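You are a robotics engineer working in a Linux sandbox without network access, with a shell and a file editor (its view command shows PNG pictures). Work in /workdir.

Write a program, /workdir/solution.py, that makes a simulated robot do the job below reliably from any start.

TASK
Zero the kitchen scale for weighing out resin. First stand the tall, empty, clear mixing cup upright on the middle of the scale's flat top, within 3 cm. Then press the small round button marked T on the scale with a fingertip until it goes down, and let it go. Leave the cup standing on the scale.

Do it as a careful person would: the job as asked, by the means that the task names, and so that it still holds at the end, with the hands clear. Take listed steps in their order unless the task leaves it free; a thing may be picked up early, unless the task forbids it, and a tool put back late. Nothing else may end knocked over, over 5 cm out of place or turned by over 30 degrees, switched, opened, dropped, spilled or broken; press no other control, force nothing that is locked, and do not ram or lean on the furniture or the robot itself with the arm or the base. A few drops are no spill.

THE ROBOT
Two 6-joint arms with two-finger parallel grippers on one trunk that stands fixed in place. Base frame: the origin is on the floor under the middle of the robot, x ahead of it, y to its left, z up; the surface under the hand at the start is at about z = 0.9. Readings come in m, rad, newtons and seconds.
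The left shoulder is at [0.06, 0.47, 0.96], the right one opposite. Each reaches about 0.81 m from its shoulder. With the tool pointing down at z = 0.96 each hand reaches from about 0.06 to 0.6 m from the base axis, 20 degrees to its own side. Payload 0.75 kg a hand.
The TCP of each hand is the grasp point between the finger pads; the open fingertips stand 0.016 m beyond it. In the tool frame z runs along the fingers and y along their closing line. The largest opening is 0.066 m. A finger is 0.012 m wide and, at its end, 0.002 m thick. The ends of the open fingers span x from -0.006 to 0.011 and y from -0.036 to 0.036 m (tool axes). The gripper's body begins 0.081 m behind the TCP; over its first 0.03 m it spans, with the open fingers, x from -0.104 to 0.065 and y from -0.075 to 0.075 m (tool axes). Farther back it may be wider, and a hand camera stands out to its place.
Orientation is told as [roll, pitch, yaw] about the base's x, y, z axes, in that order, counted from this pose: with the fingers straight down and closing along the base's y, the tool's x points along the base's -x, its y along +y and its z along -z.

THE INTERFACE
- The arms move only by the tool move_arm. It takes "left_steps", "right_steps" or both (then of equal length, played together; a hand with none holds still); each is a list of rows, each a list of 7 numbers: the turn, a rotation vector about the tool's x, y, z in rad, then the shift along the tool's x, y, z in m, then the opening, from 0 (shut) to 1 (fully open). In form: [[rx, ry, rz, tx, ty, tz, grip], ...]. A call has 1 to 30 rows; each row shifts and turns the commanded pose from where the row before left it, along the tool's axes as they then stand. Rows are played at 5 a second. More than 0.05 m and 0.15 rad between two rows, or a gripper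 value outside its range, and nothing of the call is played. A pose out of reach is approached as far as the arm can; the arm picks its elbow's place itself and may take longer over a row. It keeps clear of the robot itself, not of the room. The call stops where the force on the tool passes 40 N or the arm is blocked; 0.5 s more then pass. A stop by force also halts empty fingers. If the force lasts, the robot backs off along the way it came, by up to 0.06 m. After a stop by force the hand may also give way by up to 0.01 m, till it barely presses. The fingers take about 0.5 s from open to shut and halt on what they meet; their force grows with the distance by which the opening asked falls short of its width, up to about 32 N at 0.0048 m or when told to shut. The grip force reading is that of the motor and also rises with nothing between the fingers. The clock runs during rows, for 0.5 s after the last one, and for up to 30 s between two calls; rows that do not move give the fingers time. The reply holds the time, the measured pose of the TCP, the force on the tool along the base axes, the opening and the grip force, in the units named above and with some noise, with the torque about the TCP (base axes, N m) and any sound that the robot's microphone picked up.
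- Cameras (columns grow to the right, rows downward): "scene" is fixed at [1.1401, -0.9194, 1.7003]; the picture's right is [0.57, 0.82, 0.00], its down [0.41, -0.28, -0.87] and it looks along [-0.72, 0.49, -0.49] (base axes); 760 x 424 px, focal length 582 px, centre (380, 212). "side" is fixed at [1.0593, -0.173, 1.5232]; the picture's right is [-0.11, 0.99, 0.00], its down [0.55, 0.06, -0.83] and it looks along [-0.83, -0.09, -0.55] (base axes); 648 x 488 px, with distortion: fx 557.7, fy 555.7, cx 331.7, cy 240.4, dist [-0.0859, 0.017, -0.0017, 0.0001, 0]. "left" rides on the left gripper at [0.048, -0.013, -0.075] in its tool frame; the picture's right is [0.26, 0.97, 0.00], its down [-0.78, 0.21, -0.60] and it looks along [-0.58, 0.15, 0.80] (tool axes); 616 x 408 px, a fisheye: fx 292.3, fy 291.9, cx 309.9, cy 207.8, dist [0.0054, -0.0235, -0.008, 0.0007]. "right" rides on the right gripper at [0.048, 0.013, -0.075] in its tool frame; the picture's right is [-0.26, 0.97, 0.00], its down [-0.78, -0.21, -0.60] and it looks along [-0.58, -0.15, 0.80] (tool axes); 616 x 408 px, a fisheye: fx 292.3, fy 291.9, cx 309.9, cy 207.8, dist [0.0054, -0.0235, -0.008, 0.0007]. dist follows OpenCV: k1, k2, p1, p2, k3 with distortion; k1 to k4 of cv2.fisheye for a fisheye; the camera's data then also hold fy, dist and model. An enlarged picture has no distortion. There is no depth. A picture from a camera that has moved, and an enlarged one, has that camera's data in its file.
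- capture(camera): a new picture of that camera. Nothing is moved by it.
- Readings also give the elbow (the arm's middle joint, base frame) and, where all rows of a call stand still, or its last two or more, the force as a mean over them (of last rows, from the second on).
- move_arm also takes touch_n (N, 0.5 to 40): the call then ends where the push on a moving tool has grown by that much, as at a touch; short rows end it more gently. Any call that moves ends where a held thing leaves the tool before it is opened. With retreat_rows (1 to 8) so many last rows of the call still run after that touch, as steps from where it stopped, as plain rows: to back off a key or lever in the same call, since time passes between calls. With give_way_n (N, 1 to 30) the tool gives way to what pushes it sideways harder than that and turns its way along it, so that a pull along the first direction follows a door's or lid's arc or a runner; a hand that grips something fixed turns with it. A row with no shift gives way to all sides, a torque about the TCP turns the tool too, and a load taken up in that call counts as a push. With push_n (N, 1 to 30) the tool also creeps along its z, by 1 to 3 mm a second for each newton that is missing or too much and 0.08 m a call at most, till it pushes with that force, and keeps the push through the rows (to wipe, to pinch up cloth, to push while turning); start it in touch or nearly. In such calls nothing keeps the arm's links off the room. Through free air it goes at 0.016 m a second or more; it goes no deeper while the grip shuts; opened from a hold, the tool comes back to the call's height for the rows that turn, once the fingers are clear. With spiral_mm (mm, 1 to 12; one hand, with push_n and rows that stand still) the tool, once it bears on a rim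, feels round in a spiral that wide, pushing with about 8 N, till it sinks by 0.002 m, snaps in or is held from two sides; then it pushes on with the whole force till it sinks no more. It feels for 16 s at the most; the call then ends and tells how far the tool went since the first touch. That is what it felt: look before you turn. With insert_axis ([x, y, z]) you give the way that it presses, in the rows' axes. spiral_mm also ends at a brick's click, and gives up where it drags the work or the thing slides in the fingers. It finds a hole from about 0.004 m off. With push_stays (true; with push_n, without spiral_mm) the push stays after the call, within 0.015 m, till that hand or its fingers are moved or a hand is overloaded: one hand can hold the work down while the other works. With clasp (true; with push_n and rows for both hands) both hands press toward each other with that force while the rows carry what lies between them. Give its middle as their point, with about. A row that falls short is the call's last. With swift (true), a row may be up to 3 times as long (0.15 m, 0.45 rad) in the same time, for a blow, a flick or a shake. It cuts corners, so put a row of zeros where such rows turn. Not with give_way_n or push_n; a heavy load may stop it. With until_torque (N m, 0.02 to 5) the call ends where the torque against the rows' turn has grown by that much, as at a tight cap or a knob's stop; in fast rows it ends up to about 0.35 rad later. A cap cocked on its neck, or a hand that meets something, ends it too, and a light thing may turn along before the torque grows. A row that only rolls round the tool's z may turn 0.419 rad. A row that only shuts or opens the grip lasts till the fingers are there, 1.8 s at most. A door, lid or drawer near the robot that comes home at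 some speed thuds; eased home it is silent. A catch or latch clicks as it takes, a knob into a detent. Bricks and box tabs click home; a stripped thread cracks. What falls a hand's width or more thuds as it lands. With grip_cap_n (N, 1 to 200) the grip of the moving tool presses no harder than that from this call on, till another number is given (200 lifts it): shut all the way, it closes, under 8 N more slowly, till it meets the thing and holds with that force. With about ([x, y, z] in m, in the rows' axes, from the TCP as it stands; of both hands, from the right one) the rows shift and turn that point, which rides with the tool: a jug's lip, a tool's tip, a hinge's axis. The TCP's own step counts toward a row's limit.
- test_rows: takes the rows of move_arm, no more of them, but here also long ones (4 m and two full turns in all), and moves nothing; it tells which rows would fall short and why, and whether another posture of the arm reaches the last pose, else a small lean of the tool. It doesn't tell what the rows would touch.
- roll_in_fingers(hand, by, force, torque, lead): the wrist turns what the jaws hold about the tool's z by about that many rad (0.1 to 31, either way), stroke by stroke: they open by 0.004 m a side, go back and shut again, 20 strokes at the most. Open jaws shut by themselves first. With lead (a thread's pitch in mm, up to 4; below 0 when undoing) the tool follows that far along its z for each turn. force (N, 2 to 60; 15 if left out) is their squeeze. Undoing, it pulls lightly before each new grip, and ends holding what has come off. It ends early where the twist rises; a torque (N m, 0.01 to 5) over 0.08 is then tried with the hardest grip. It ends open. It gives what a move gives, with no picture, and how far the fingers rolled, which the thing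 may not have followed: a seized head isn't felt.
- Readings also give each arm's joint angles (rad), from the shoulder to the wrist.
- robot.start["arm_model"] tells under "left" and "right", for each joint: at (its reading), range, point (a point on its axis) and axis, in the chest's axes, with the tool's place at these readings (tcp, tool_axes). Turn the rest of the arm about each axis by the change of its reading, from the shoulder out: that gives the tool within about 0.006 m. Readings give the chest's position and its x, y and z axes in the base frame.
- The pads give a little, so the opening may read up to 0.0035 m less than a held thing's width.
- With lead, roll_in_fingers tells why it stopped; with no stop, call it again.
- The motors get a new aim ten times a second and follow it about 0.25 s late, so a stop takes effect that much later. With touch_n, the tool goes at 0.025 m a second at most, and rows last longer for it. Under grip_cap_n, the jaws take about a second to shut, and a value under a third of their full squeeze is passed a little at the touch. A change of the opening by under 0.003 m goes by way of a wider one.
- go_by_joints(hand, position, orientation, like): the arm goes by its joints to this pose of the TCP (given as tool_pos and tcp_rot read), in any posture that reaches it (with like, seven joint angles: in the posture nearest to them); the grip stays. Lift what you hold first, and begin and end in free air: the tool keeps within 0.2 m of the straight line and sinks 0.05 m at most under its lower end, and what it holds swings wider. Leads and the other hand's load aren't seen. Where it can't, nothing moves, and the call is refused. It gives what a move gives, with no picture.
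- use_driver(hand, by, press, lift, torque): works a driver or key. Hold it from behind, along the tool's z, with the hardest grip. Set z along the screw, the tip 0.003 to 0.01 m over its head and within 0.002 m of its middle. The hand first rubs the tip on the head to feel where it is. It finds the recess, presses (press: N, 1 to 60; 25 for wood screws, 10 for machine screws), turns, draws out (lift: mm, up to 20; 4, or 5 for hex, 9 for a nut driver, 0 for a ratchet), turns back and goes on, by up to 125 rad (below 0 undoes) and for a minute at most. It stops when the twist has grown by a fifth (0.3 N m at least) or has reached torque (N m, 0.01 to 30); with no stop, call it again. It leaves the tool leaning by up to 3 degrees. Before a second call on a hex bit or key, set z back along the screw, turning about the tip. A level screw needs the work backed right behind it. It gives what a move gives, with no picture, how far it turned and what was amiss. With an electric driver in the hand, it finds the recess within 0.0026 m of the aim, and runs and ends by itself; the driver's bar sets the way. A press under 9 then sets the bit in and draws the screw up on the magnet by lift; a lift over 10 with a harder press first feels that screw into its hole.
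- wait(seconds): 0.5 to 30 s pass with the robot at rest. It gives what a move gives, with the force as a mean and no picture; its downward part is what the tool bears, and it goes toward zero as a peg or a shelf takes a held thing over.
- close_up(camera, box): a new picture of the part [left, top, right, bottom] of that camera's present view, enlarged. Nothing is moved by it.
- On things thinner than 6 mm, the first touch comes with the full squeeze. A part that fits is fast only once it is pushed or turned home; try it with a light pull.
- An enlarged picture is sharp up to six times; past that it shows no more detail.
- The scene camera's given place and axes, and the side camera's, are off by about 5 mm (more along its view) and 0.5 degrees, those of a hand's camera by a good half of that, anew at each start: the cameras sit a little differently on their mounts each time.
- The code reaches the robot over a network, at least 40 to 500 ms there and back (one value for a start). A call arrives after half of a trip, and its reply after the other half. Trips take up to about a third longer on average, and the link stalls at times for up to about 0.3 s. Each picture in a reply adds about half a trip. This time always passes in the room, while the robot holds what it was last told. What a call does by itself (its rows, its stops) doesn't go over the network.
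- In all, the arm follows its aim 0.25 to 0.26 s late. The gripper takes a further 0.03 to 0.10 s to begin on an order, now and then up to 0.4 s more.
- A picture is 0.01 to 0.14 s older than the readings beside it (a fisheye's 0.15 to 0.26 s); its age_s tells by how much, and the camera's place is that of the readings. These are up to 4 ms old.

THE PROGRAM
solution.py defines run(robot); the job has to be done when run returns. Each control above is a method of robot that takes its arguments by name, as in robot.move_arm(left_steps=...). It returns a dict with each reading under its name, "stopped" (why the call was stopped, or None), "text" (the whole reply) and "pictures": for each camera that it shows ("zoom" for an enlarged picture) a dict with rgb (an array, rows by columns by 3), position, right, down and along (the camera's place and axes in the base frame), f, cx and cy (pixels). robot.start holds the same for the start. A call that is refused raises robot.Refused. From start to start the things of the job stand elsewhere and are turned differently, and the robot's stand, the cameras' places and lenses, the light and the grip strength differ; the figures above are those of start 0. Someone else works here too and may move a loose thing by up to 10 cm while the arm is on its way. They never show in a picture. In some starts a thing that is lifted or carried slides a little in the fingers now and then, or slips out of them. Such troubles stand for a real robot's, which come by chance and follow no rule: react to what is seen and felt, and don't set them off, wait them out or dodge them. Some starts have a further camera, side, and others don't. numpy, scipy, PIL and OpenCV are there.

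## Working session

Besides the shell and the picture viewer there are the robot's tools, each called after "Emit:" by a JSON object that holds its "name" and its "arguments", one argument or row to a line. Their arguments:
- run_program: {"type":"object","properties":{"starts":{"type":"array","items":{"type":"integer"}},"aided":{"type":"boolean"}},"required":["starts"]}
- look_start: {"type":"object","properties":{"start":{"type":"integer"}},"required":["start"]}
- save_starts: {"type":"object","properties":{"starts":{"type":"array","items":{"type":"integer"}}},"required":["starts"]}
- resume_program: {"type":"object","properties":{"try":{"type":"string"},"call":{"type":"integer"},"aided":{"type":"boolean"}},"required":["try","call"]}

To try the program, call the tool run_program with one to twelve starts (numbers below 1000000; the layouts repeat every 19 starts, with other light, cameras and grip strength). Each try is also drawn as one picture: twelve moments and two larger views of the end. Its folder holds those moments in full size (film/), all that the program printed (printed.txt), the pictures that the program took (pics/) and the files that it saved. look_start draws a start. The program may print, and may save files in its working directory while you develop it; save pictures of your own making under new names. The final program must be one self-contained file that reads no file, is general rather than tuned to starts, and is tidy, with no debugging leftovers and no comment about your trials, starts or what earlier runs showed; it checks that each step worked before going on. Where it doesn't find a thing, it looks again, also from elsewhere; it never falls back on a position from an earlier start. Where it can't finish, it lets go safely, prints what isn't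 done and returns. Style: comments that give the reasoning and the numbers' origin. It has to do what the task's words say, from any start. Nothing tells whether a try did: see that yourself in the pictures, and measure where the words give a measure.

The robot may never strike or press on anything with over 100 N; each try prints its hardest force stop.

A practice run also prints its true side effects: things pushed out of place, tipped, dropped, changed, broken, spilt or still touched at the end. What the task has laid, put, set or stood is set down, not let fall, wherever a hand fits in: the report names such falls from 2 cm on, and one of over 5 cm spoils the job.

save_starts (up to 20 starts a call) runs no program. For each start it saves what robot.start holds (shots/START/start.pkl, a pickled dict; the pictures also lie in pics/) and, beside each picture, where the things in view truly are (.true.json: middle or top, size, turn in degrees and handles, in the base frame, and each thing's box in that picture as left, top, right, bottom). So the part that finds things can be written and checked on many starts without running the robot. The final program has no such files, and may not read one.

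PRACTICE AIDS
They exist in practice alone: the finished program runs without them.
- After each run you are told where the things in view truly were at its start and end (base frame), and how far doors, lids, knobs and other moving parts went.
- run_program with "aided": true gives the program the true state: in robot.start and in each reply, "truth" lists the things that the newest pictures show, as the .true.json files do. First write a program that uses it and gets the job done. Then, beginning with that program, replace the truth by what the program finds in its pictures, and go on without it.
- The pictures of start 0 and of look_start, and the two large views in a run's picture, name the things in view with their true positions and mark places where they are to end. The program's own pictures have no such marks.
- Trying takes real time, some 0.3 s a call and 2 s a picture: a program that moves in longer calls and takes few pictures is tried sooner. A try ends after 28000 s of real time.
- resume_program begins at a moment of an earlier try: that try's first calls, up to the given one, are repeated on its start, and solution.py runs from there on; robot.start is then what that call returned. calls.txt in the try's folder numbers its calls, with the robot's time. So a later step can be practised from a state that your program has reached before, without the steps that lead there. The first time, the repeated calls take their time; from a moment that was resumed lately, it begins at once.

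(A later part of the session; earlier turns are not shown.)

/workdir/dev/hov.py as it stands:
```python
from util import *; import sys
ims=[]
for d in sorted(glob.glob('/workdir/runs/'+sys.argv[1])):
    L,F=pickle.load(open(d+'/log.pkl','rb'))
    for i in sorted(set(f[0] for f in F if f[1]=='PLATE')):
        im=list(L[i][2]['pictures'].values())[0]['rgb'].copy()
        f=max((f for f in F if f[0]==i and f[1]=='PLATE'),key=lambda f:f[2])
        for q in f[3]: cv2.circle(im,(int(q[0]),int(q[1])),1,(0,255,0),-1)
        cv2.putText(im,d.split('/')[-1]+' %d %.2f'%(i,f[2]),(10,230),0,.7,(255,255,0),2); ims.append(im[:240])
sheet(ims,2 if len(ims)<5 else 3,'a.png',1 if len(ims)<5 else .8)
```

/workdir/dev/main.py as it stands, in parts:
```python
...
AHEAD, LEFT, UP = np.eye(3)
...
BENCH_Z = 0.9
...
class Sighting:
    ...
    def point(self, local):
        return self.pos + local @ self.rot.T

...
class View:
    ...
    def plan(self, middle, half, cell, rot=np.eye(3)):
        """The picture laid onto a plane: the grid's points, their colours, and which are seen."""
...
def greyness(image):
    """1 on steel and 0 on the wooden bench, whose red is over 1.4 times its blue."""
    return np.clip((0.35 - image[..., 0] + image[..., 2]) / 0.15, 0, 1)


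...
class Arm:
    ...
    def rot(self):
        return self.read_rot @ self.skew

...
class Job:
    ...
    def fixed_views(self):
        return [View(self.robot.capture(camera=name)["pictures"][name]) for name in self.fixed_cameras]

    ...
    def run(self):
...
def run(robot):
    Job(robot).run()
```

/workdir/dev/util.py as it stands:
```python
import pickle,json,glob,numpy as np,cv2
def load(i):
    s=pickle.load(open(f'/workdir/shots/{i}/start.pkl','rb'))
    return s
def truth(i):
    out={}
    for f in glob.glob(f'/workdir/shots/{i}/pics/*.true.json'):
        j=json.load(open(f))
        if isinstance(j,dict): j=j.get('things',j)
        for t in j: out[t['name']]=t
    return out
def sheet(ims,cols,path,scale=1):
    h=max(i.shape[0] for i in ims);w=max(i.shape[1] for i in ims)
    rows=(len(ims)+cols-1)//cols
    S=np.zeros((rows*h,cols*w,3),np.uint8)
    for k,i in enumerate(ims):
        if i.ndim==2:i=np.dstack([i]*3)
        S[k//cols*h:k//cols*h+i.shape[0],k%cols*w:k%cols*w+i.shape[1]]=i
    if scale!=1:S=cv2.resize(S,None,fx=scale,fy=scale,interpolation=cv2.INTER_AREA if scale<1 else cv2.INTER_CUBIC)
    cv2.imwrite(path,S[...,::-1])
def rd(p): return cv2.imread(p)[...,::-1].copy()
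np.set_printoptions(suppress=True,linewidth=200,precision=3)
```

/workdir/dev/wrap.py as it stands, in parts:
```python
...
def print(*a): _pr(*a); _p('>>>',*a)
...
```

View /workdir/dev/a.png

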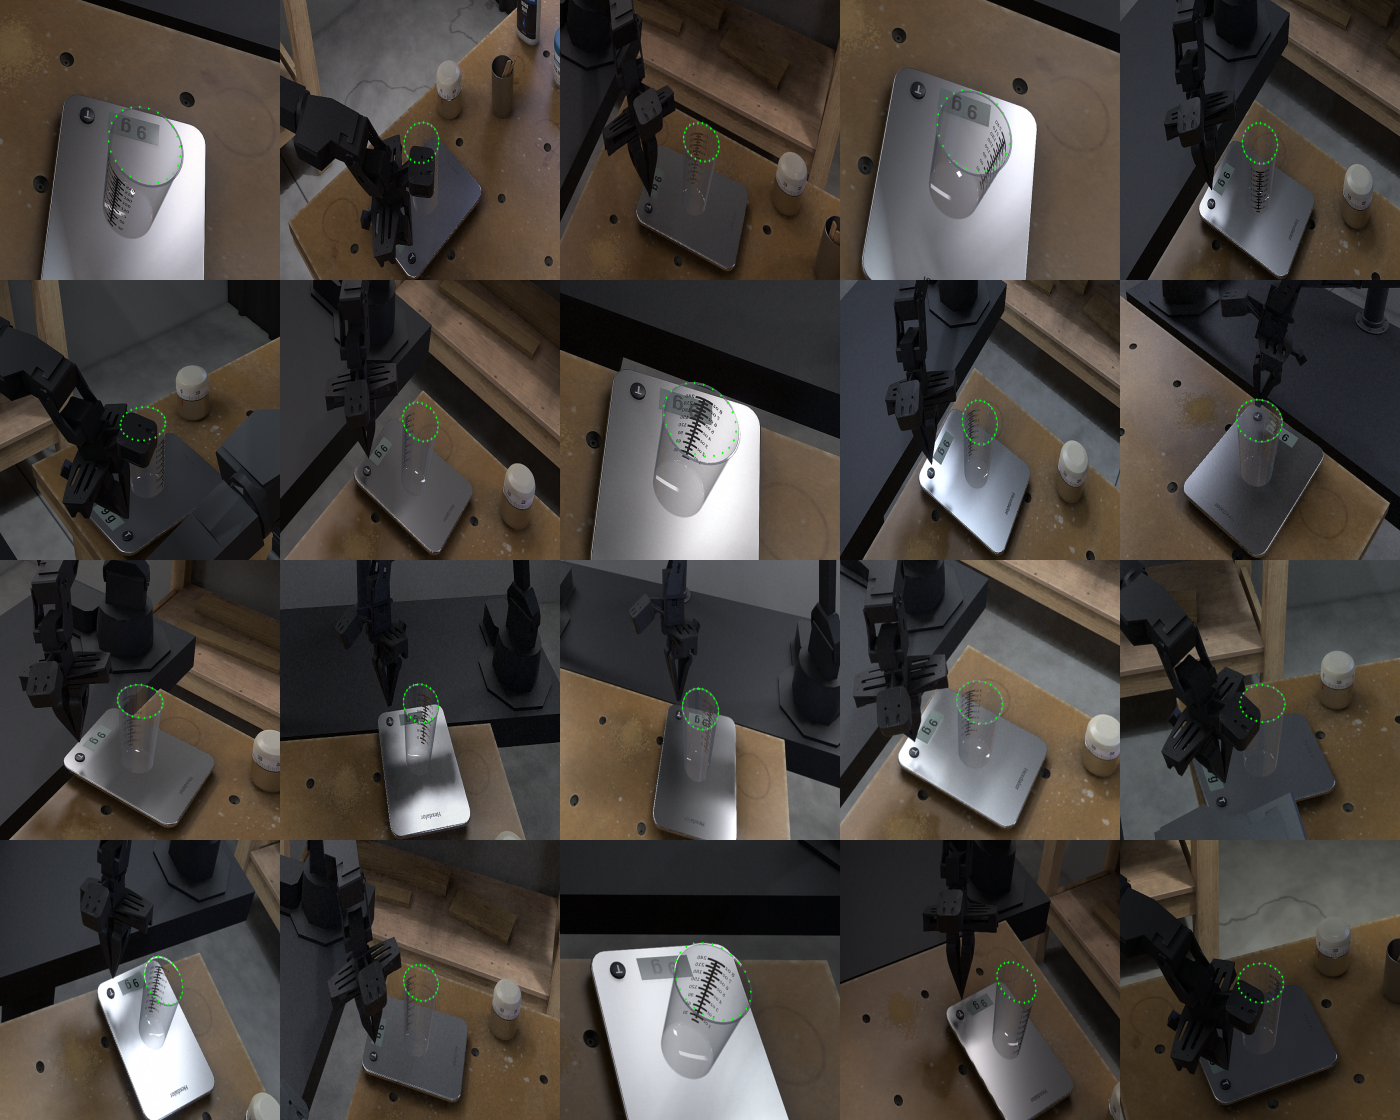

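```bash
cd /workdir/dev && python3 show.py "014_start28" | cut -c1-140 | sed -n 8,32p; cat > replay.py <<'E'
# replay a log through the present main.py
from util import *; import main,sys
class End(Exception): pass
class Fake:
    class Refused(Exception): pass
    def __init__(s,d):
        s.L=pickle.load(open(glob.glob('/workdir/runs/'+d)[0]+'/log.pkl','rb'))[0]; s.start=s.L[0][2]; s.i=0
    def __getattr__(s,n):
        def f(**k):
            s.i+=1
            if s.i>=len(s.L) or s.L[s.i][0]!=n: raise End((s.i,n))
            return s.L[s.i][2]
        return f
E
cat > bare.py <<'E'
from replay import *
from main import *
ims=[]
def stop(self,cup,hv):
    vs=(hv,*self.fixed_views()); row=[]
    for v in vs:
        p,im,sh=v.plan(np.array([.46,0,BENCH_Z]),(.25,.25),0.005)
        rgb=(np.exp(im)-15).clip(0,255).astype(np.uint8); g=rgb.copy(); g[(greyness(im)>=.8)|~sh]=(0,0,255)
        row+=[rgb[::-1,::-1],g[::-1,::-1]]
    ims.append(np.hstack(row)); raise End
Job.stopover=stop
for d in sys.argv[1:]:
    try: main.run(Fake(d))
    except End: pass
sheet(ims,1,'a.png',2)
E
python3 bare.py 014_start28 014_start29 014_start21
```

```text
12 18.3 r [ 453.7 -134.1 1128.3] Fz -8.0 w 0.066 0.1 cup [0.501, -0.09, 0.947] 0 | look_at err [1.3 1.3 0.1] lean 23 el 0.95
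  fit 13 RIM 1.0 g 0.88 [ 498.7 -89.1 1003.2] [ 2.1 -2.5] -0.0
16 20.1 r [ 445.1 -138.3 1136.9] Fz 6.8 w 0.066 0.0 cup [0.501, -0.09, 0.947] 0 | look_at err [-0.5 -3.1 0.7] lean 21 el 1.00
  fit 17 RIM 1.0 g 0.89 [493.1 -94.3 999.1] [-0. -0.3] 0.0
18 22.7 r [ 478.3 -153.5 1051.7] Fz 2.5 w 0.033 0.0 cup [0.501, -0.09, 0.947] 0 | pinch err [ 0.3 -0.7 3. ] lean 45 el 1.73
  fit 19 RIM 0.94 g 0.46 [ 492.8 -96.3 1000.1] [-1. 1.9] 0.0
20 25.3 r [ 516.7 -119.8 1004.2] Fz -0.2 w 0.033 0.2 cup [0.501, -0.09, 0.947] 0 | pinch err [0.4 2.8 0.7] lean 45 el 1.58
  fit 21 RIM 0.64 g 0.94 [495.2 -93.4 999.5] [0.7 0.6] -2.9
22 28.0 r [ 517.8 -117.7 1005.9] Fz -0.8 w 0.0031 33.2 cup [0.5, -0.092, 0.948] 1
  fit 23 RIM 0.71 g 0.64 [494.2 -94. 999.2] [1.1 0.2] -3.0
24 29.9 r [ 516.5 -120. 1040.4] Fz -9.3 w 0.0024 33.5 cup [0.502, -0.096, 0.978] 6 | bring err [ 0.2 -1.3 0.2] lean 45 el 1.50
  fit 25 RIM 0.61 g 0.0 [ 491.4 -100. 1033.4] [-3. -8.5] -2.1
26 33.4 r [ 453.1 94.9 1036.4] Fz -8.7 w 0.0024 33.4 cup [0.425, 0.113, 0.978] 2 | bring err [ 1.7 -0.4 1.6] lean 42 el 0.52
  fit 27 RIM 0.6 g 0.0 [ 423.8 97.6 1036.9] [-1.6 1.4] 19.1
  fit 27 PLATE 0.85 g 0.24 [416.3 113.3 923.3] [ 0.1 -0.1] 2.2
28 35.5 r [ 444.4 112.5 1038.9] Fz 5.8 w 0.0024 33.1 cup [0.418, 0.132, 0.98] 3 | bring err [0.2 2.8 5.9] lean 44 el 0.51
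  fit 29 RIM 0.65 g 0.0 [ 415.4 111.2 1039.8] [-0.1 -0.5] 23.7
30 37.6 r [ 442.8 110.5 1026.2] Fz 9.4 w 0.0024 32.5 cup [0.416, 0.131, 0.967] 4 | carry err [-0.2 -0.5 6.2] lean 45 el 0.68
31 38.8 r [ 442.4 109.8 1026.5] Fz 8.6 w 0.0024 33.4 cup [0.416, 0.131, 0.967] 5 | let_go err [-0.4 -0.7 2.3] lean 46 el 0.73
32 39.9 r [ 442.2 109.7 1026.6] Fz 9.4 w 0.0024 32.8 cup [0.417, 0.133, 0.968] 7 | let_go err [-0.2 -0.1 2.1] lean 48 el 0.79
33 42.3 r [ 442.3 108.8 1025.6] Fz 1.6 w 0.0326 0.0 cup [0.409, 0.133, 0.965] 0
34 44.2 r [ 442.2 112.9 1066.8] Fz 1.8 w 0.0326 0.0 cup [0.409, 0.133, 0.965] 0 | rise err [ 0.4 4.9 -9. ] lean 53 el 0.75
35 49.4 r [ 278. -471.8 1134.7] Fz -7.2 w 0.0656 0.0 cup [0.409, 0.133, 0.965] 0 | park err [-2. -1.7 2.7] lean 0 el 1.76
36 52.6 l [ 338.8 159. 1155.7] Fz -15.4 w 0.066 0.0 cup [0.409, 0.133, 0.965] 0 | look_at err [-3.1 0.4 -2.2] lean 9 el 1.05
  fit 37 PANEL 0.91 g 0.86 [421.2 108.5 922.4] [ 1.2 -1.2] 3.6
```

View /workdir/dev/a.png

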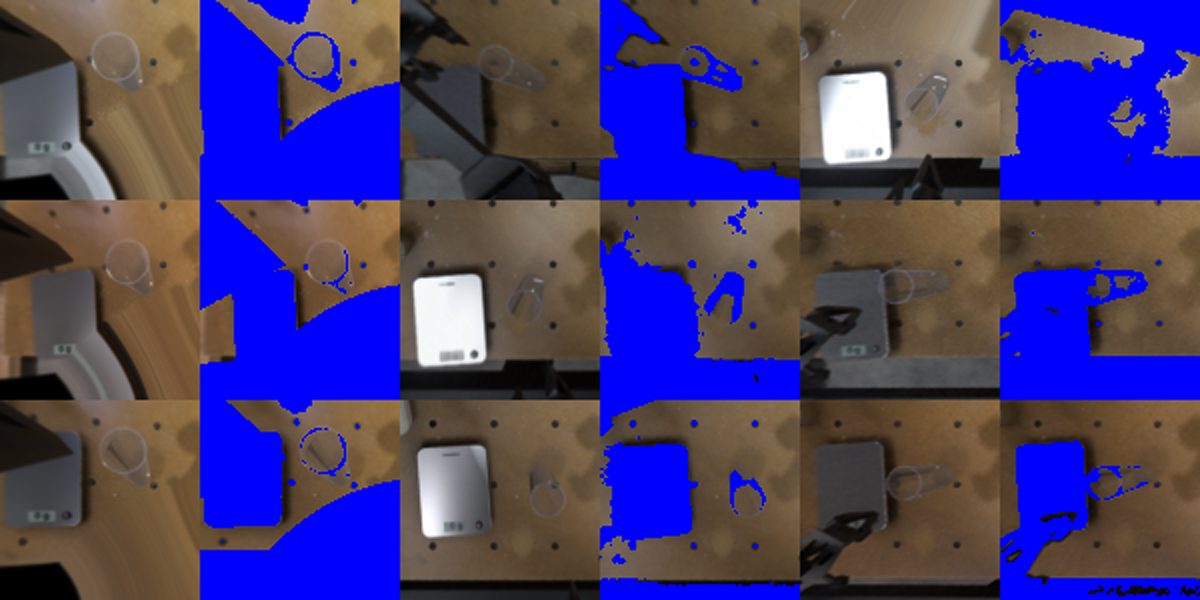

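```bash
cd /workdir/dev && cat > below.py <<'E'
from replay import *
from main import *
import io,contextlib
from multiprocessing import Pool
sb=Job.scale_below
def one(d):
    out=[]; f=Fake(d)
    def g(self,view,cup,near):
        r=next(r for n,k,r in f.L[f.i::-1] if n=='move_arm' and any(t['name']=='mixing cup' for t in r.get('truth',[])))
        c=next(t for t in r['truth'] if t['name']=='mixing cup'); s=next(t for t in f.start['truth'] if t['name']=='kitchen scale')
        out.append((d,f.i,pickle.loads(pickle.dumps(view)),cup,near,self.scale,np.array(c['centre']),np.array(s['centre'])))
        return sb(self,view,cup,near)
    Job.scale_below=g
    with contextlib.redirect_stdout(io.StringIO()):
        try: main.run(f)
        except End: pass
    return out
if __name__=='__main__':
    ds=[d.split('/')[-1] for a in sys.argv[1:] for d in sorted(glob.glob('/workdir/runs/'+a))]
    with Pool(6) as p: A=sum(p.map(one,ds),[])
    pickle.dump(A,open('below.pkl','wb'))
    j=Job.__new__(Job)
    for d,i,view,cup,near,scale,c,s in A:
        j.scale=scale; b=sb(j,view,cup,near); mid=cup.point(-UP*.047)
        print(d,i,'lean',round(np.degrees(np.arccos(-view.rot[2,2]))-36),'prior err',((near-mid)-(s+UP*.009-c)).round(3)*1000,'fit err',b and ((b.pos-mid)-(s+UP*.009-c)).round(3)*1000,b and round(b.support,2))
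E
nproc; python3 below.py '013*' '014*'; python3 hov.py 014_start28
```

```text
2
013_start15 49 lean 25 prior err [ -4. -14.   0.] fit err [ 1. -2. -2.] 0.83
013_start16 51 lean 25 prior err [ 8. -4.  1.] fit err [ 3. -1. -2.] 0.75
013_start17 41 lean 34 prior err [-4.  0.  1.] fit err [ 2. -1. -2.] 0.91
013_start18 49 lean 24 prior err [ 7. -3.  1.] fit err [ 0. -1. -2.] 0.88
013_start20 50 lean 25 prior err [ 0. -7. -0.] fit err [ 1. -2. -3.] 0.85
013_start4 24 lean 26 prior err [-8. -2.  1.] fit err [ 0.  3. -2.] 0.88
013_start6 27 lean 34 prior err [ 0. -4.  1.] fit err [ 1.  3. -1.] 0.9
013_start7 58 lean 14 prior err [ 1. -4. -2.] fit err [ 1. -3. -3.] 0.83
014_start16 51 lean 27 prior err [ 7. -4.  1.] fit err [ 2. -2. -2.] 0.85
014_start21 65 lean 28 prior err [-1. -8.  1.] fit err [ 0. -2. -2.] 0.83
014_start22 43 lean 42 prior err [ 3. -7.  0.] fit err [-0.  3. -0.] 0.88
014_start24 61 lean 18 prior err [ 3. -9.  1.] fit err [ 0. -0. -1.] 0.9
014_start25 27 lean 33 prior err [ 2. -2.  0.] fit err [ 0.  3. -1.] 0.92
014_start26 50 lean 26 prior err [-2. -5. -1.] fit err [ 1. -2. -2.] 0.98
014_start27 62 lean 29 prior err [ 3. -3.  0.] fit err [ 1. -2. -2.] 0.88
014_start28 27 lean 40 prior err [ 3. 15. -6.] fit err [-2. 20. -7.] 0.85
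014_start28 50 lean 13 prior err [ 1. -5.  0.] fit err [-1. -3. -2.] 0.73
014_start29 51 lean 21 prior err [ 2. -8.  1.] fit err [ 1. -3. -2.] 0.81
014_start30 41 lean 32 prior err [13.  9.  1.] fit err [ 2. -1. -2.] 0.71
```

View /workdir/dev/a.png

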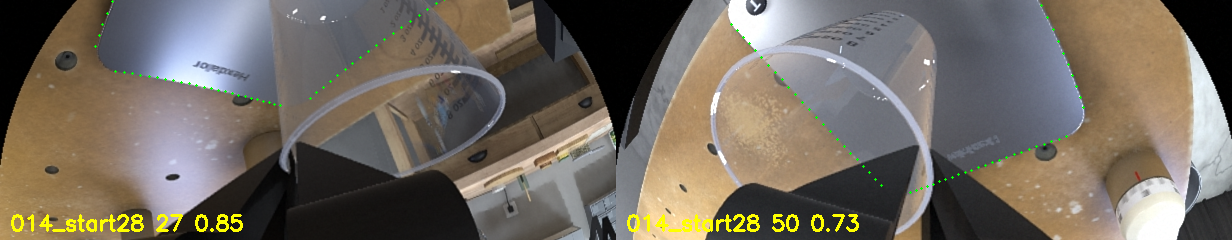

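```bash
cd /workdir/dev && wc -l main.py && sed -n 1,420p main.py
```

```text
896 main.py
"""Stand the clear mixing cup on the middle of the kitchen scale, then press its T button.

The fixed cameras find the things to a centimetre or two. The arms' readings are no better
than that, so every fine step is measured anew with the camera of the hand that does it.
Things are found by their shape: the cup by the circle of its rim, the scale by its outline,
display and button. Units are metres and radians.
"""
from contextlib import suppress
from dataclasses import dataclass

import cv2
import numpy as np
from scipy.ndimage import binary_fill_holes, find_objects, gaussian_filter, label, maximum_filter
from scipy.optimize import least_squares
from scipy.spatial.transform import Rotation

AHEAD, LEFT, UP = np.eye(3)
POINTING_DOWN = np.diag([-1.0, 1.0, -1.0])  # the tool's axes at zero roll, pitch and yaw

# The bench, and the part of it that the two arms can reach (middle and half sides).
BENCH_Z = 0.9
AREA_MIDDLE, AREA_HALF = np.array([0.46, 0.0, 0.0]), (0.3, 0.7)

# Measures of the cup. Its place always means the middle of its rim.
CUP_HEIGHT = 0.094
RIM_RADIUS = 0.0358

# Measures of the scale, from the middle of its top, with x away from the display.
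SCALE_Z = BENCH_Z + 0.018
SCALE_HALF = np.array([0.1095, 0.0845])
SCALE_CORNER = 0.018
DISPLAY, DISPLAY_HALF = np.array([-0.086, 0.0, 0.0]), (0.012, 0.03)
BUTTON, BUTTON_RADIUS = np.array([-0.086, -0.055, 0.003]), 0.009

# The task allows 3 cm; 1 cm of that is kept for the error of measuring it.
CENTRED = 0.02
# The cup is carried this high over the scale's top: enough for the arm's lag and a small
# slide in the fingers, yet so low that a cup that slips out falls 3.4 cm at most.
CLEARANCE = 0.016
# At this height the fingertips pass 5 cm over a cup that stands on the scale.
TRAVEL_Z = SCALE_Z + CUP_HEIGHT + 0.05


class Setback(Exception):
    """A step did not work; the job goes on from a fresh look."""


# ---------------------------------------------------------------- geometry

def turn(rotvec):
    return Rotation.from_rotvec(rotvec).as_matrix()


def rotvec_of(rot):
    return Rotation.from_matrix(rot).as_rotvec()


def unit(v):
    return v / (np.linalg.norm(v, axis=-1, keepdims=True) + 1e-12)


def flat_distance(a, b):
    return np.linalg.norm((a - b)[..., :2], axis=-1)


def at_height(point, z):
    return np.array([point[0], point[1], z])


def heading(v):
    return np.arctan2(v[1], v[0])


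def righting(axis):
    """The shortest turn that makes an axis upright, as a rotation vector."""
    return unit(np.cross(axis, UP)) * np.arccos(np.clip(axis[2], -1, 1))


@dataclass
class Sighting:
    """A thing's pose, and how well the picture bears it out (0 to 1)."""
    pos: np.ndarray
    rot: np.ndarray
    support: float = 0.0

    def point(self, local):
        return self.pos + local @ self.rot.T

    def turned(self, rotvec, about):
        rot = turn(rotvec)
        return Sighting(about + rot @ (self.pos - about), rot @ self.rot, self.support)


# A shape is a row for each point of a thing's lines: its place, then the line's direction.

def circle(radius, count, centre=(0, 0, 0)):
    angles = np.arange(count) * 2 * np.pi / count
    outward = np.column_stack([np.cos(angles), np.sin(angles), np.zeros(count)])
    return np.hstack([centre + radius * outward, np.cross(UP, outward)])


def rectangle(half, corner, count, centre=(0, 0, 0)):
    return np.array([[*(centre + along * s * (half[i] - corner) + across * side * half[1 - i]), *along]
                     for i, (along, across) in enumerate([(AHEAD, LEFT), (LEFT, AHEAD)])
                     for side in (1, -1) for s in np.linspace(-1, 1, count)])


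RIM = circle(RIM_RADIUS, 72)
PLATE = rectangle(SCALE_HALF, SCALE_CORNER, 24)
# Seen at a slant, the button's outline lies midway between its foot and its top.
PANEL = np.vstack([rectangle(DISPLAY_HALF, 0.002, 8, DISPLAY), circle(BUTTON_RADIUS, 24, BUTTON * [1, 1, 0.5])])
WHOLE_SCALE = np.vstack([PLATE, PANEL])


# ---------------------------------------------------------------- pictures

class View:
    """A picture with its camera. Colours are kept as logarithms, so that the light cancels."""

    def __init__(self, picture):
        self.log = np.log(np.asarray(picture["rgb"], np.float32) + 15)  # 15 damps the grain of dark parts
        self.clear = np.ones(self.log.shape[:2], np.uint8)  # 0 where the hand's own fingers are
        self.pos = np.array(picture["position"], float)
        self.rot = turn(rotvec_of(np.column_stack([picture[k] for k in ("right", "down", "along")])))
        self.focal = np.array([picture["f"], picture.get("fy", picture["f"])])
        self.centre = np.array([picture["cx"], picture["cy"]]) - 0.5
        self.size = np.array(self.log.shape[1::-1])
        self.model, self.dist = picture.get("model"), picture.get("dist")

    def project(self, points):
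        x, y, z = np.moveaxis((points - self.pos) @ self.rot, -1, 0)
        off_axis = np.hypot(x, y) + 1e-12
        angle = np.arctan2(off_axis, z)
        if self.model == "fisheye":
            angle = np.minimum(angle, 1.4)
            gain = angle * np.polyval([*self.dist[::-1], 1], angle ** 2) / off_axis
        else:
            gain = np.tan(np.minimum(angle, 1.0)) / off_axis
        u, v = x * gain, y * gain
        if self.model != "fisheye" and self.dist is not None:
            k1, k2, p1, p2, k3 = self.dist
            r2 = u * u + v * v
            gain = np.polyval([k3, k2, k1, 1], r2)
            u, v = (u * gain + 2 * p1 * u * v + p2 * (r2 + 2 * u * u),
                    v * gain + 2 * p2 * u * v + p1 * (r2 + 2 * v * v))
        return np.stack([u, v], -1) * self.focal + self.centre

    def frames(self, pixels):
        inside = np.all((pixels >= 2) & (pixels <= self.size - 3), axis=-1)
        if self.model == "fisheye":  # its picture is a disc as wide as the frame
            inside &= np.linalg.norm(pixels - self.centre, axis=-1) < 0.48 * self.size[0]
        return inside

    def shows(self, pixels):
        column, row = np.moveaxis(np.clip(pixels, 0, self.size - 1).astype(int), -1, 0)
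        return self.frames(pixels) & (self.clear[row, column] > 0)

    def pixels_per_m(self, points):
        return self.focal[0] / np.linalg.norm(points - self.pos, axis=-1)

    def blurred(self, sigma):
        return cv2.GaussianBlur(self.log, (0, 0), float(sigma))

    def plan(self, middle, half, cell, rot=np.eye(3)):
        """The picture laid onto a plane: the grid's points, their colours, and which are seen."""
        x, y = np.meshgrid(*(np.arange(-h, h, cell) for h in half), indexing="ij")
        points = middle + np.dstack([x, y, 0 * x]) @ rot.T
        pixels = self.project(points)
        image = self.blurred(max(0.3, 0.4 * cell * self.pixels_per_m(middle)))
        return points, sample(image, pixels), self.shows(pixels)


def sample(image, pixels):
    return cv2.remap(image, pixels.astype(np.float32), None, cv2.INTER_LINEAR, borderMode=cv2.BORDER_REPLICATE)


def paleness(image):
    """High on the cup's rim, which is bluer than the bench and brighter than the scale."""
    return image[..., 2] - 0.5 * image[..., 0]


def greyness(image):
    """1 on steel and 0 on the wooden bench, whose red is over 1.4 times its blue."""
    return np.clip((0.35 - image[..., 0] + image[..., 2]) / 0.15, 0, 1)


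def line_score(lines, faint, shape, yaw, cell):
    """How well a shape, put on each cell of a plan, runs along the plan's lines.

    A line is a complex number at twice the angle of its normal, so that its two sides count
    alike. All lines well above the strength `faint` count the same: glints win nothing.
    """
    placed = shape.reshape(-1, 2, 3) @ turn(UP * yaw).T
    cells = np.rint(placed[:, 0, :2] / cell).astype(int)
    pad = np.abs(cells).max()
    padded = np.pad(lines / (np.abs(lines) + faint), pad).astype(np.complex64)
    rows, columns = lines.shape
    return -sum((padded[i:i + rows, j:j + columns] * np.complex64(complex(x, -y) ** 2)).real
                for (i, j), (x, y, _) in zip(cells + pad, placed[:, 1])) / len(shape)


def peaks(score, points, rot, border):
    """The best few places of a plan, leaving out a border of so many cells."""
    inner = (slice(round(border), -round(border)),) * 2
    score, points = score[inner], points[inner]
    i, j = np.nonzero(score == maximum_filter(score, 9))
    return [Sighting(points[i[k], j[k]], rot, score[i[k], j[k]]) for k in np.argsort(-score[i, j])[:4]]


def strongest(sightings, count, apart):
    kept = []
    for sighting in sorted(sightings, key=lambda s: -s.support):
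        if len(kept) < count and all(np.linalg.norm(sighting.pos - k.pos) > apart for k in kept):
            kept.append(sighting)
    return kept


def best(sightings, least):
    return max((s for s in sightings if s.support >= least), key=lambda s: s.support, default=None)


def rim_guesses(view, middle, half, rot=np.eye(3)):
    cell = 0.0018  # about the rim's thickness
    points, image, shown = view.plan(middle, np.add(half, RIM_RADIUS), cell, rot)
    xx, yy, xy = (gaussian_filter(paleness(image), 1.0, order=o) for o in ((2, 0), (0, 2), (1, 1)))
    ridges = (yy - xx - 2j * xy) * (xx + yy < 0) * shown
    return peaks(line_score(ridges, 0.012, RIM, 0, cell), points, rot, RIM_RADIUS / cell)


def scale_guesses(view, shape, middle, half, yaws):
    cell, radius = 0.002 if shape is PANEL else 0.004, np.hypot(*SCALE_HALF)
    points, image, shown = view.plan(middle, np.add(half, radius), cell)
    dx, dy = (gaussian_filter(image, (0.8, 0.8, 0), order=o) for o in ((1, 0, 0), (0, 1, 0)))
    edges = ((dx + 1j * dy) ** 2).sum(-1) * shown
    # However the scale is turned, a square of 12 cm about its middle is steel.
    steel = cv2.blur(np.where(shown, greyness(image), 0.8), (round(0.12 / cell),) * 2)
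    scores = ((yaw, line_score(edges, 0.06 ** 2, shape, yaw, cell) * steel) for yaw in yaws)
    return [guess for yaw, score in scores for guess in peaks(score, points, turn(UP * yaw), radius / cell)]


def fit(view, shape, guess, reaches, shift=0.015, swing=0.1):
    """Pull a shape onto the picture's lines, seeking them within each of `reaches` in turn.

    `shift` and `swing` tell how far the guess may be off. The support is the share of the
    shape's points in view that end up on a line; at least half count as in view.
    """
    sigma = max(1.0, 0.0005 * view.pixels_per_m(guess.pos))
    image = view.blurred(sigma)
    density = view.pixels_per_m(guess.point(shape[:, :3]))
    spread = np.linspace(-1, 1, 61)
    in_view = view.frames if shape is RIM else view.shows  # the rim may pass in front of the fingers

    def moved(change):
        return Sighting(guess.pos + change[:3], turn(change[3:]) @ guess.rot)

    def outline(change, lead=0.0):
        return view.project(moved(change).point(shape[:, :3] + lead * shape[:, 3:]))

    def colours(aside):
        return sum(sample(image, probes + (aside * across + k * sigma * along)[:, None]) for k in (-2, 0, 2)) / 3

    def misses(change):
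        return (((outline(change) - hits) * across).sum(-1) / np.maximum(0.8, span / 3))[usable]

    def cost(change):
        miss = misses(change)
        return np.r_[np.sign(miss) * np.sqrt(np.log1p(3 * miss ** 2)), change[:3] / shift, change[3:] / swing]

    change = np.zeros(6)
    for reach in reaches:
        span = np.maximum(3.0, reach * density)
        pixels = outline(change)
        along = unit(outline(change, 0.001) - pixels)
        across = along[:, ::-1] * [1, -1]
        probes = pixels[:, None] + np.outer(span, spread)[..., None] * across[:, None]
        if shape is RIM:  # a thin pale line rather than an edge
            flank = np.maximum(2.5, 0.0018 * density)[:, None]
            response = paleness(colours(0)) - np.maximum(paleness(colours(flank)), paleness(colours(-flank)))
        else:
            response = np.linalg.norm(colours(sigma) - colours(-sigma), axis=-1) / 3
        response *= in_view(probes)
        hits = probes[np.arange(len(shape)), np.argmax(response * (1 - 0.4 * spread ** 2), axis=1)]
        usable = response.max(axis=1) > 0.025  # above the cameras' grain
        change = least_squares(cost, change, x_scale=[0.002] * 3 + [0.02] * 3, max_nfev=15).x
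    found = moved(change)
    found.support = np.sum(np.abs(misses(change)) < 1.1) / max(in_view(outline(change)).sum(), len(shape) / 2)
    return found


def rim_by_hand(view, near, within):
    """The standing cup in a hand's picture. A camera that leans by 6 degrees sees it 2 cm too high or low."""
    guesses = [guess for rise in np.linspace(-0.021, 0.021, 15)
               for guess in rim_guesses(view, near + UP * rise, (within, within))]
    return best([fit(view, RIM, guess, (0.005, 0.003, 0.0015)) for guess in strongest(guesses, 5, 0.008)], 0.55)


def scale_by_hand(view, near, within, yaws):
    """The scale in a hand's picture: its panel, which nothing else resembles, and from there its outline."""
    guesses = [guess for rise in (-0.012, 0, 0.012)
               for guess in scale_guesses(view, PANEL, near + UP * rise, (within, within), yaws)]
    panels = [fit(view, PANEL, guess, (0.003, 0.002), swing=0.05) for guess in strongest(guesses, 4, 0.01)]
    on_plate = np.arange(len(WHOLE_SCALE)) < len(PLATE)
    return best([fit(view, WHOLE_SCALE, panel, (np.where(on_plate, reach, 0.002), 0.003, 0.002))
                 for panel in panels if panel.support > 0.65 for reach in (0.005, 0.012)], 0.55)


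def cup_on_scale(view, scale):
    """The standing cup in the scale's axes, where the line of sight to its rim meets the rim's height."""
    rim = rim_by_hand(view, scale.point(UP * CUP_HEIGHT), 0.09)
    if rim is None:
        return None
    eye, sight = (view.pos - scale.pos) @ scale.rot, (rim.pos - view.pos) @ scale.rot
    return eye + sight * (CUP_HEIGHT - eye[2]) / sight[2]


def reads_zero(view, scale):
    """Whether the display shows "0 g": two signs, of which the first has the tall hole of a nought."""
    cell = 0.00025
    panel = fit(view, PANEL, scale, (0.003, 0.002), swing=0.02)
    grey = view.plan(panel.point(DISPLAY), np.subtract(DISPLAY_HALF, 0.0015), cell, panel.rot)[1].mean(axis=-1)
    ink = grey < (grey.min() + np.median(grey)) / 2
    signs = [box for box in find_objects(label(ink)[0]) if len(ink[box]) * cell > 0.005]
    if len(signs) != 2:
        return False
    digit = ink[max(signs, key=lambda box: box[1].start)]
    return (binary_fill_holes(digit) & ~digit).any(axis=1).mean() > 0.6


# ---------------------------------------------------------------- arms

# Each joint comes to rest off its command by a sag, in proportion to the level lever from the
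# joint to the tool, and by a play against the way it last turned, which grows with the load.
# Together they are up to 2 cm at the tool. Both were measured as the difference of commanded
# and read joint angles, and are commanded away.
SAG_PER_M = np.array([0, 0.047, 0.016, 0, 0.02, 0])
PLAY = np.array([0.0025, 0.0105, 0.0067, 0.0025, 0.003, 0.002])
PLAY_PER_SAG = 0.4
JOINTS = [0, 1, 3, 4, 5, 6]  # the third of the seven readings belongs to no joint

# The straighter the elbow, the more force is read from the joints' friction alone: 33 N at a bend
# of 0.9 rad, and below 0.7 enough for the stop at 40 N. Leaning the tool outward bends it again.
EASY_BEND, LEAST_BEND = 0.95, 0.5

# A finger in the tool's axes, with y counted from its pad: the corners of its outline near
# the tip as the hand's camera sees it, and a hull round all that it hides, with 3 mm to spare.
FINGER_OUTLINE = np.array([[0.0135, 0.0215, -0.02], [0.011, 0, 0.016], [-0.001, 0, 0.016], [-0.007, 0, -0.02]])
FINGER_HULL = np.array([[0.014, -0.003, 0.018], [-0.002, -0.003, 0.018], [-0.02, -0.003, -0.08],
                        [-0.02, 0.06, -0.08], [0.029, 0.04, -0.05], [0.028, 0.02, -0.035]])
FINGERTIP = np.array([0.005, 0.0, 0.016])  # the middle of the shut fingers' end

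PINCH_OPENING = 0.5  # 16 mm on each side of the cup's wall
# Fingers that open in one stroke can flick so light a cup aside, so they go by stages.
GRIP_STAGES = (0.0, 0.08, 0.14, 0.2, 0.3, PINCH_OPENING)


def bend_for(rot):
    """The bend asked of the elbow. Near the end of the reach, lean and bend both have to give."""
    return np.interp(np.degrees(np.arccos(-rot[2, 2].clip(-1, 1))), [35, 60], [EASY_BEND, LEAST_BEND + 0.1])


class Arm:
    """One arm with its hand and camera. Poses are the true ones, as far as they are known."""

    def __init__(self, robot, name):
        self.robot, self.name = robot, name
        model, chest = robot.start["arm_model"][name], np.array(robot.start["chest position"])
        self.zero, self.limits, self.axes = (np.array(model[k])[JOINTS] for k in ("at", "range", "axis"))
        self.pivots = np.array(model["point"])[JOINTS] + chest
        self.tool = np.array(model["tcp"]) + chest, turn(rotvec_of(np.array(model["tool_axes"]).T))
        self.shoulder = self.pivots[1]
        self.skew = np.eye(3)  # the true tool's axes in those of the tool as read
        self.grip = 1.0
        self.parked = False
        self.read(robot.start)
        self.aim = self.joints  # where the joints were last sent
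        self.way = np.zeros(6)  # the side of its play that each joint bears on, from -1 to 1
        self.calibrate_camera(View(robot.start["pictures"][name]))

    def read(self, reply):
        self.pos = np.array(reply[f"{self.name}_tool_pos"])
        self.read_rot = Rotation.from_euler("xyz", reply[f"{self.name}_tcp_rot"]).as_matrix() @ POINTING_DOWN
        self.joints = np.array(reply[f"{self.name}_joint angles"])[JOINTS]
        self.width = reply[f"{self.name}_width"]

    @property
    def rot(self):
        return self.read_rot @ self.skew

    def forward(self, joints):
        """The tool's place and axes at these joint angles, and the Jacobian."""
        rot, shift, axes, pivots = np.eye(3), np.zeros(3), [], []
        for axis, pivot, step in zip(self.axes, self.pivots, turn(self.axes * (joints - self.zero)[:, None])):
            axes.append(rot @ axis)
            pivots.append(rot @ pivot + shift)
            rot = rot @ step
            shift = pivots[-1] - rot @ pivot
        pos = rot @ self.tool[0] + shift
        return pos, rot @ self.tool[1], np.hstack([np.cross(axes, pos - np.array(pivots)), axes]).T

    def inverse(self, pos, read_rot, joints):
        """The joint angles for a pose, from a posture nearby; None if it is out of reach."""
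        for _ in range(40):
            at, axes, jacobian = self.forward(joints)
            error = np.r_[pos - at, rotvec_of(read_rot @ axes.T)]
            if np.abs(error).max() < 2e-5:
                return joints
            step = np.linalg.solve(jacobian.T @ jacobian + 1e-5 * np.eye(6), jacobian.T @ error)
            joints = np.clip(joints + step * min(1, 0.3 / np.abs(step).max()), *self.limits.T)
        return None

    def bend(self, pos, rot):
        """The elbow's angle at a pose; 0 if that is out of reach."""
        joints = self.inverse(pos, rot @ self.skew.T, self.joints)
        return 0.0 if joints is None else joints[2]

    def stretch(self, *places):
        return np.max([flat_distance(place, self.shoulder) for place in places], axis=0)

    def facing(self, point, lean):
        """Tool axes that lean outward from straight down, in the arm's plane through a point."""
```

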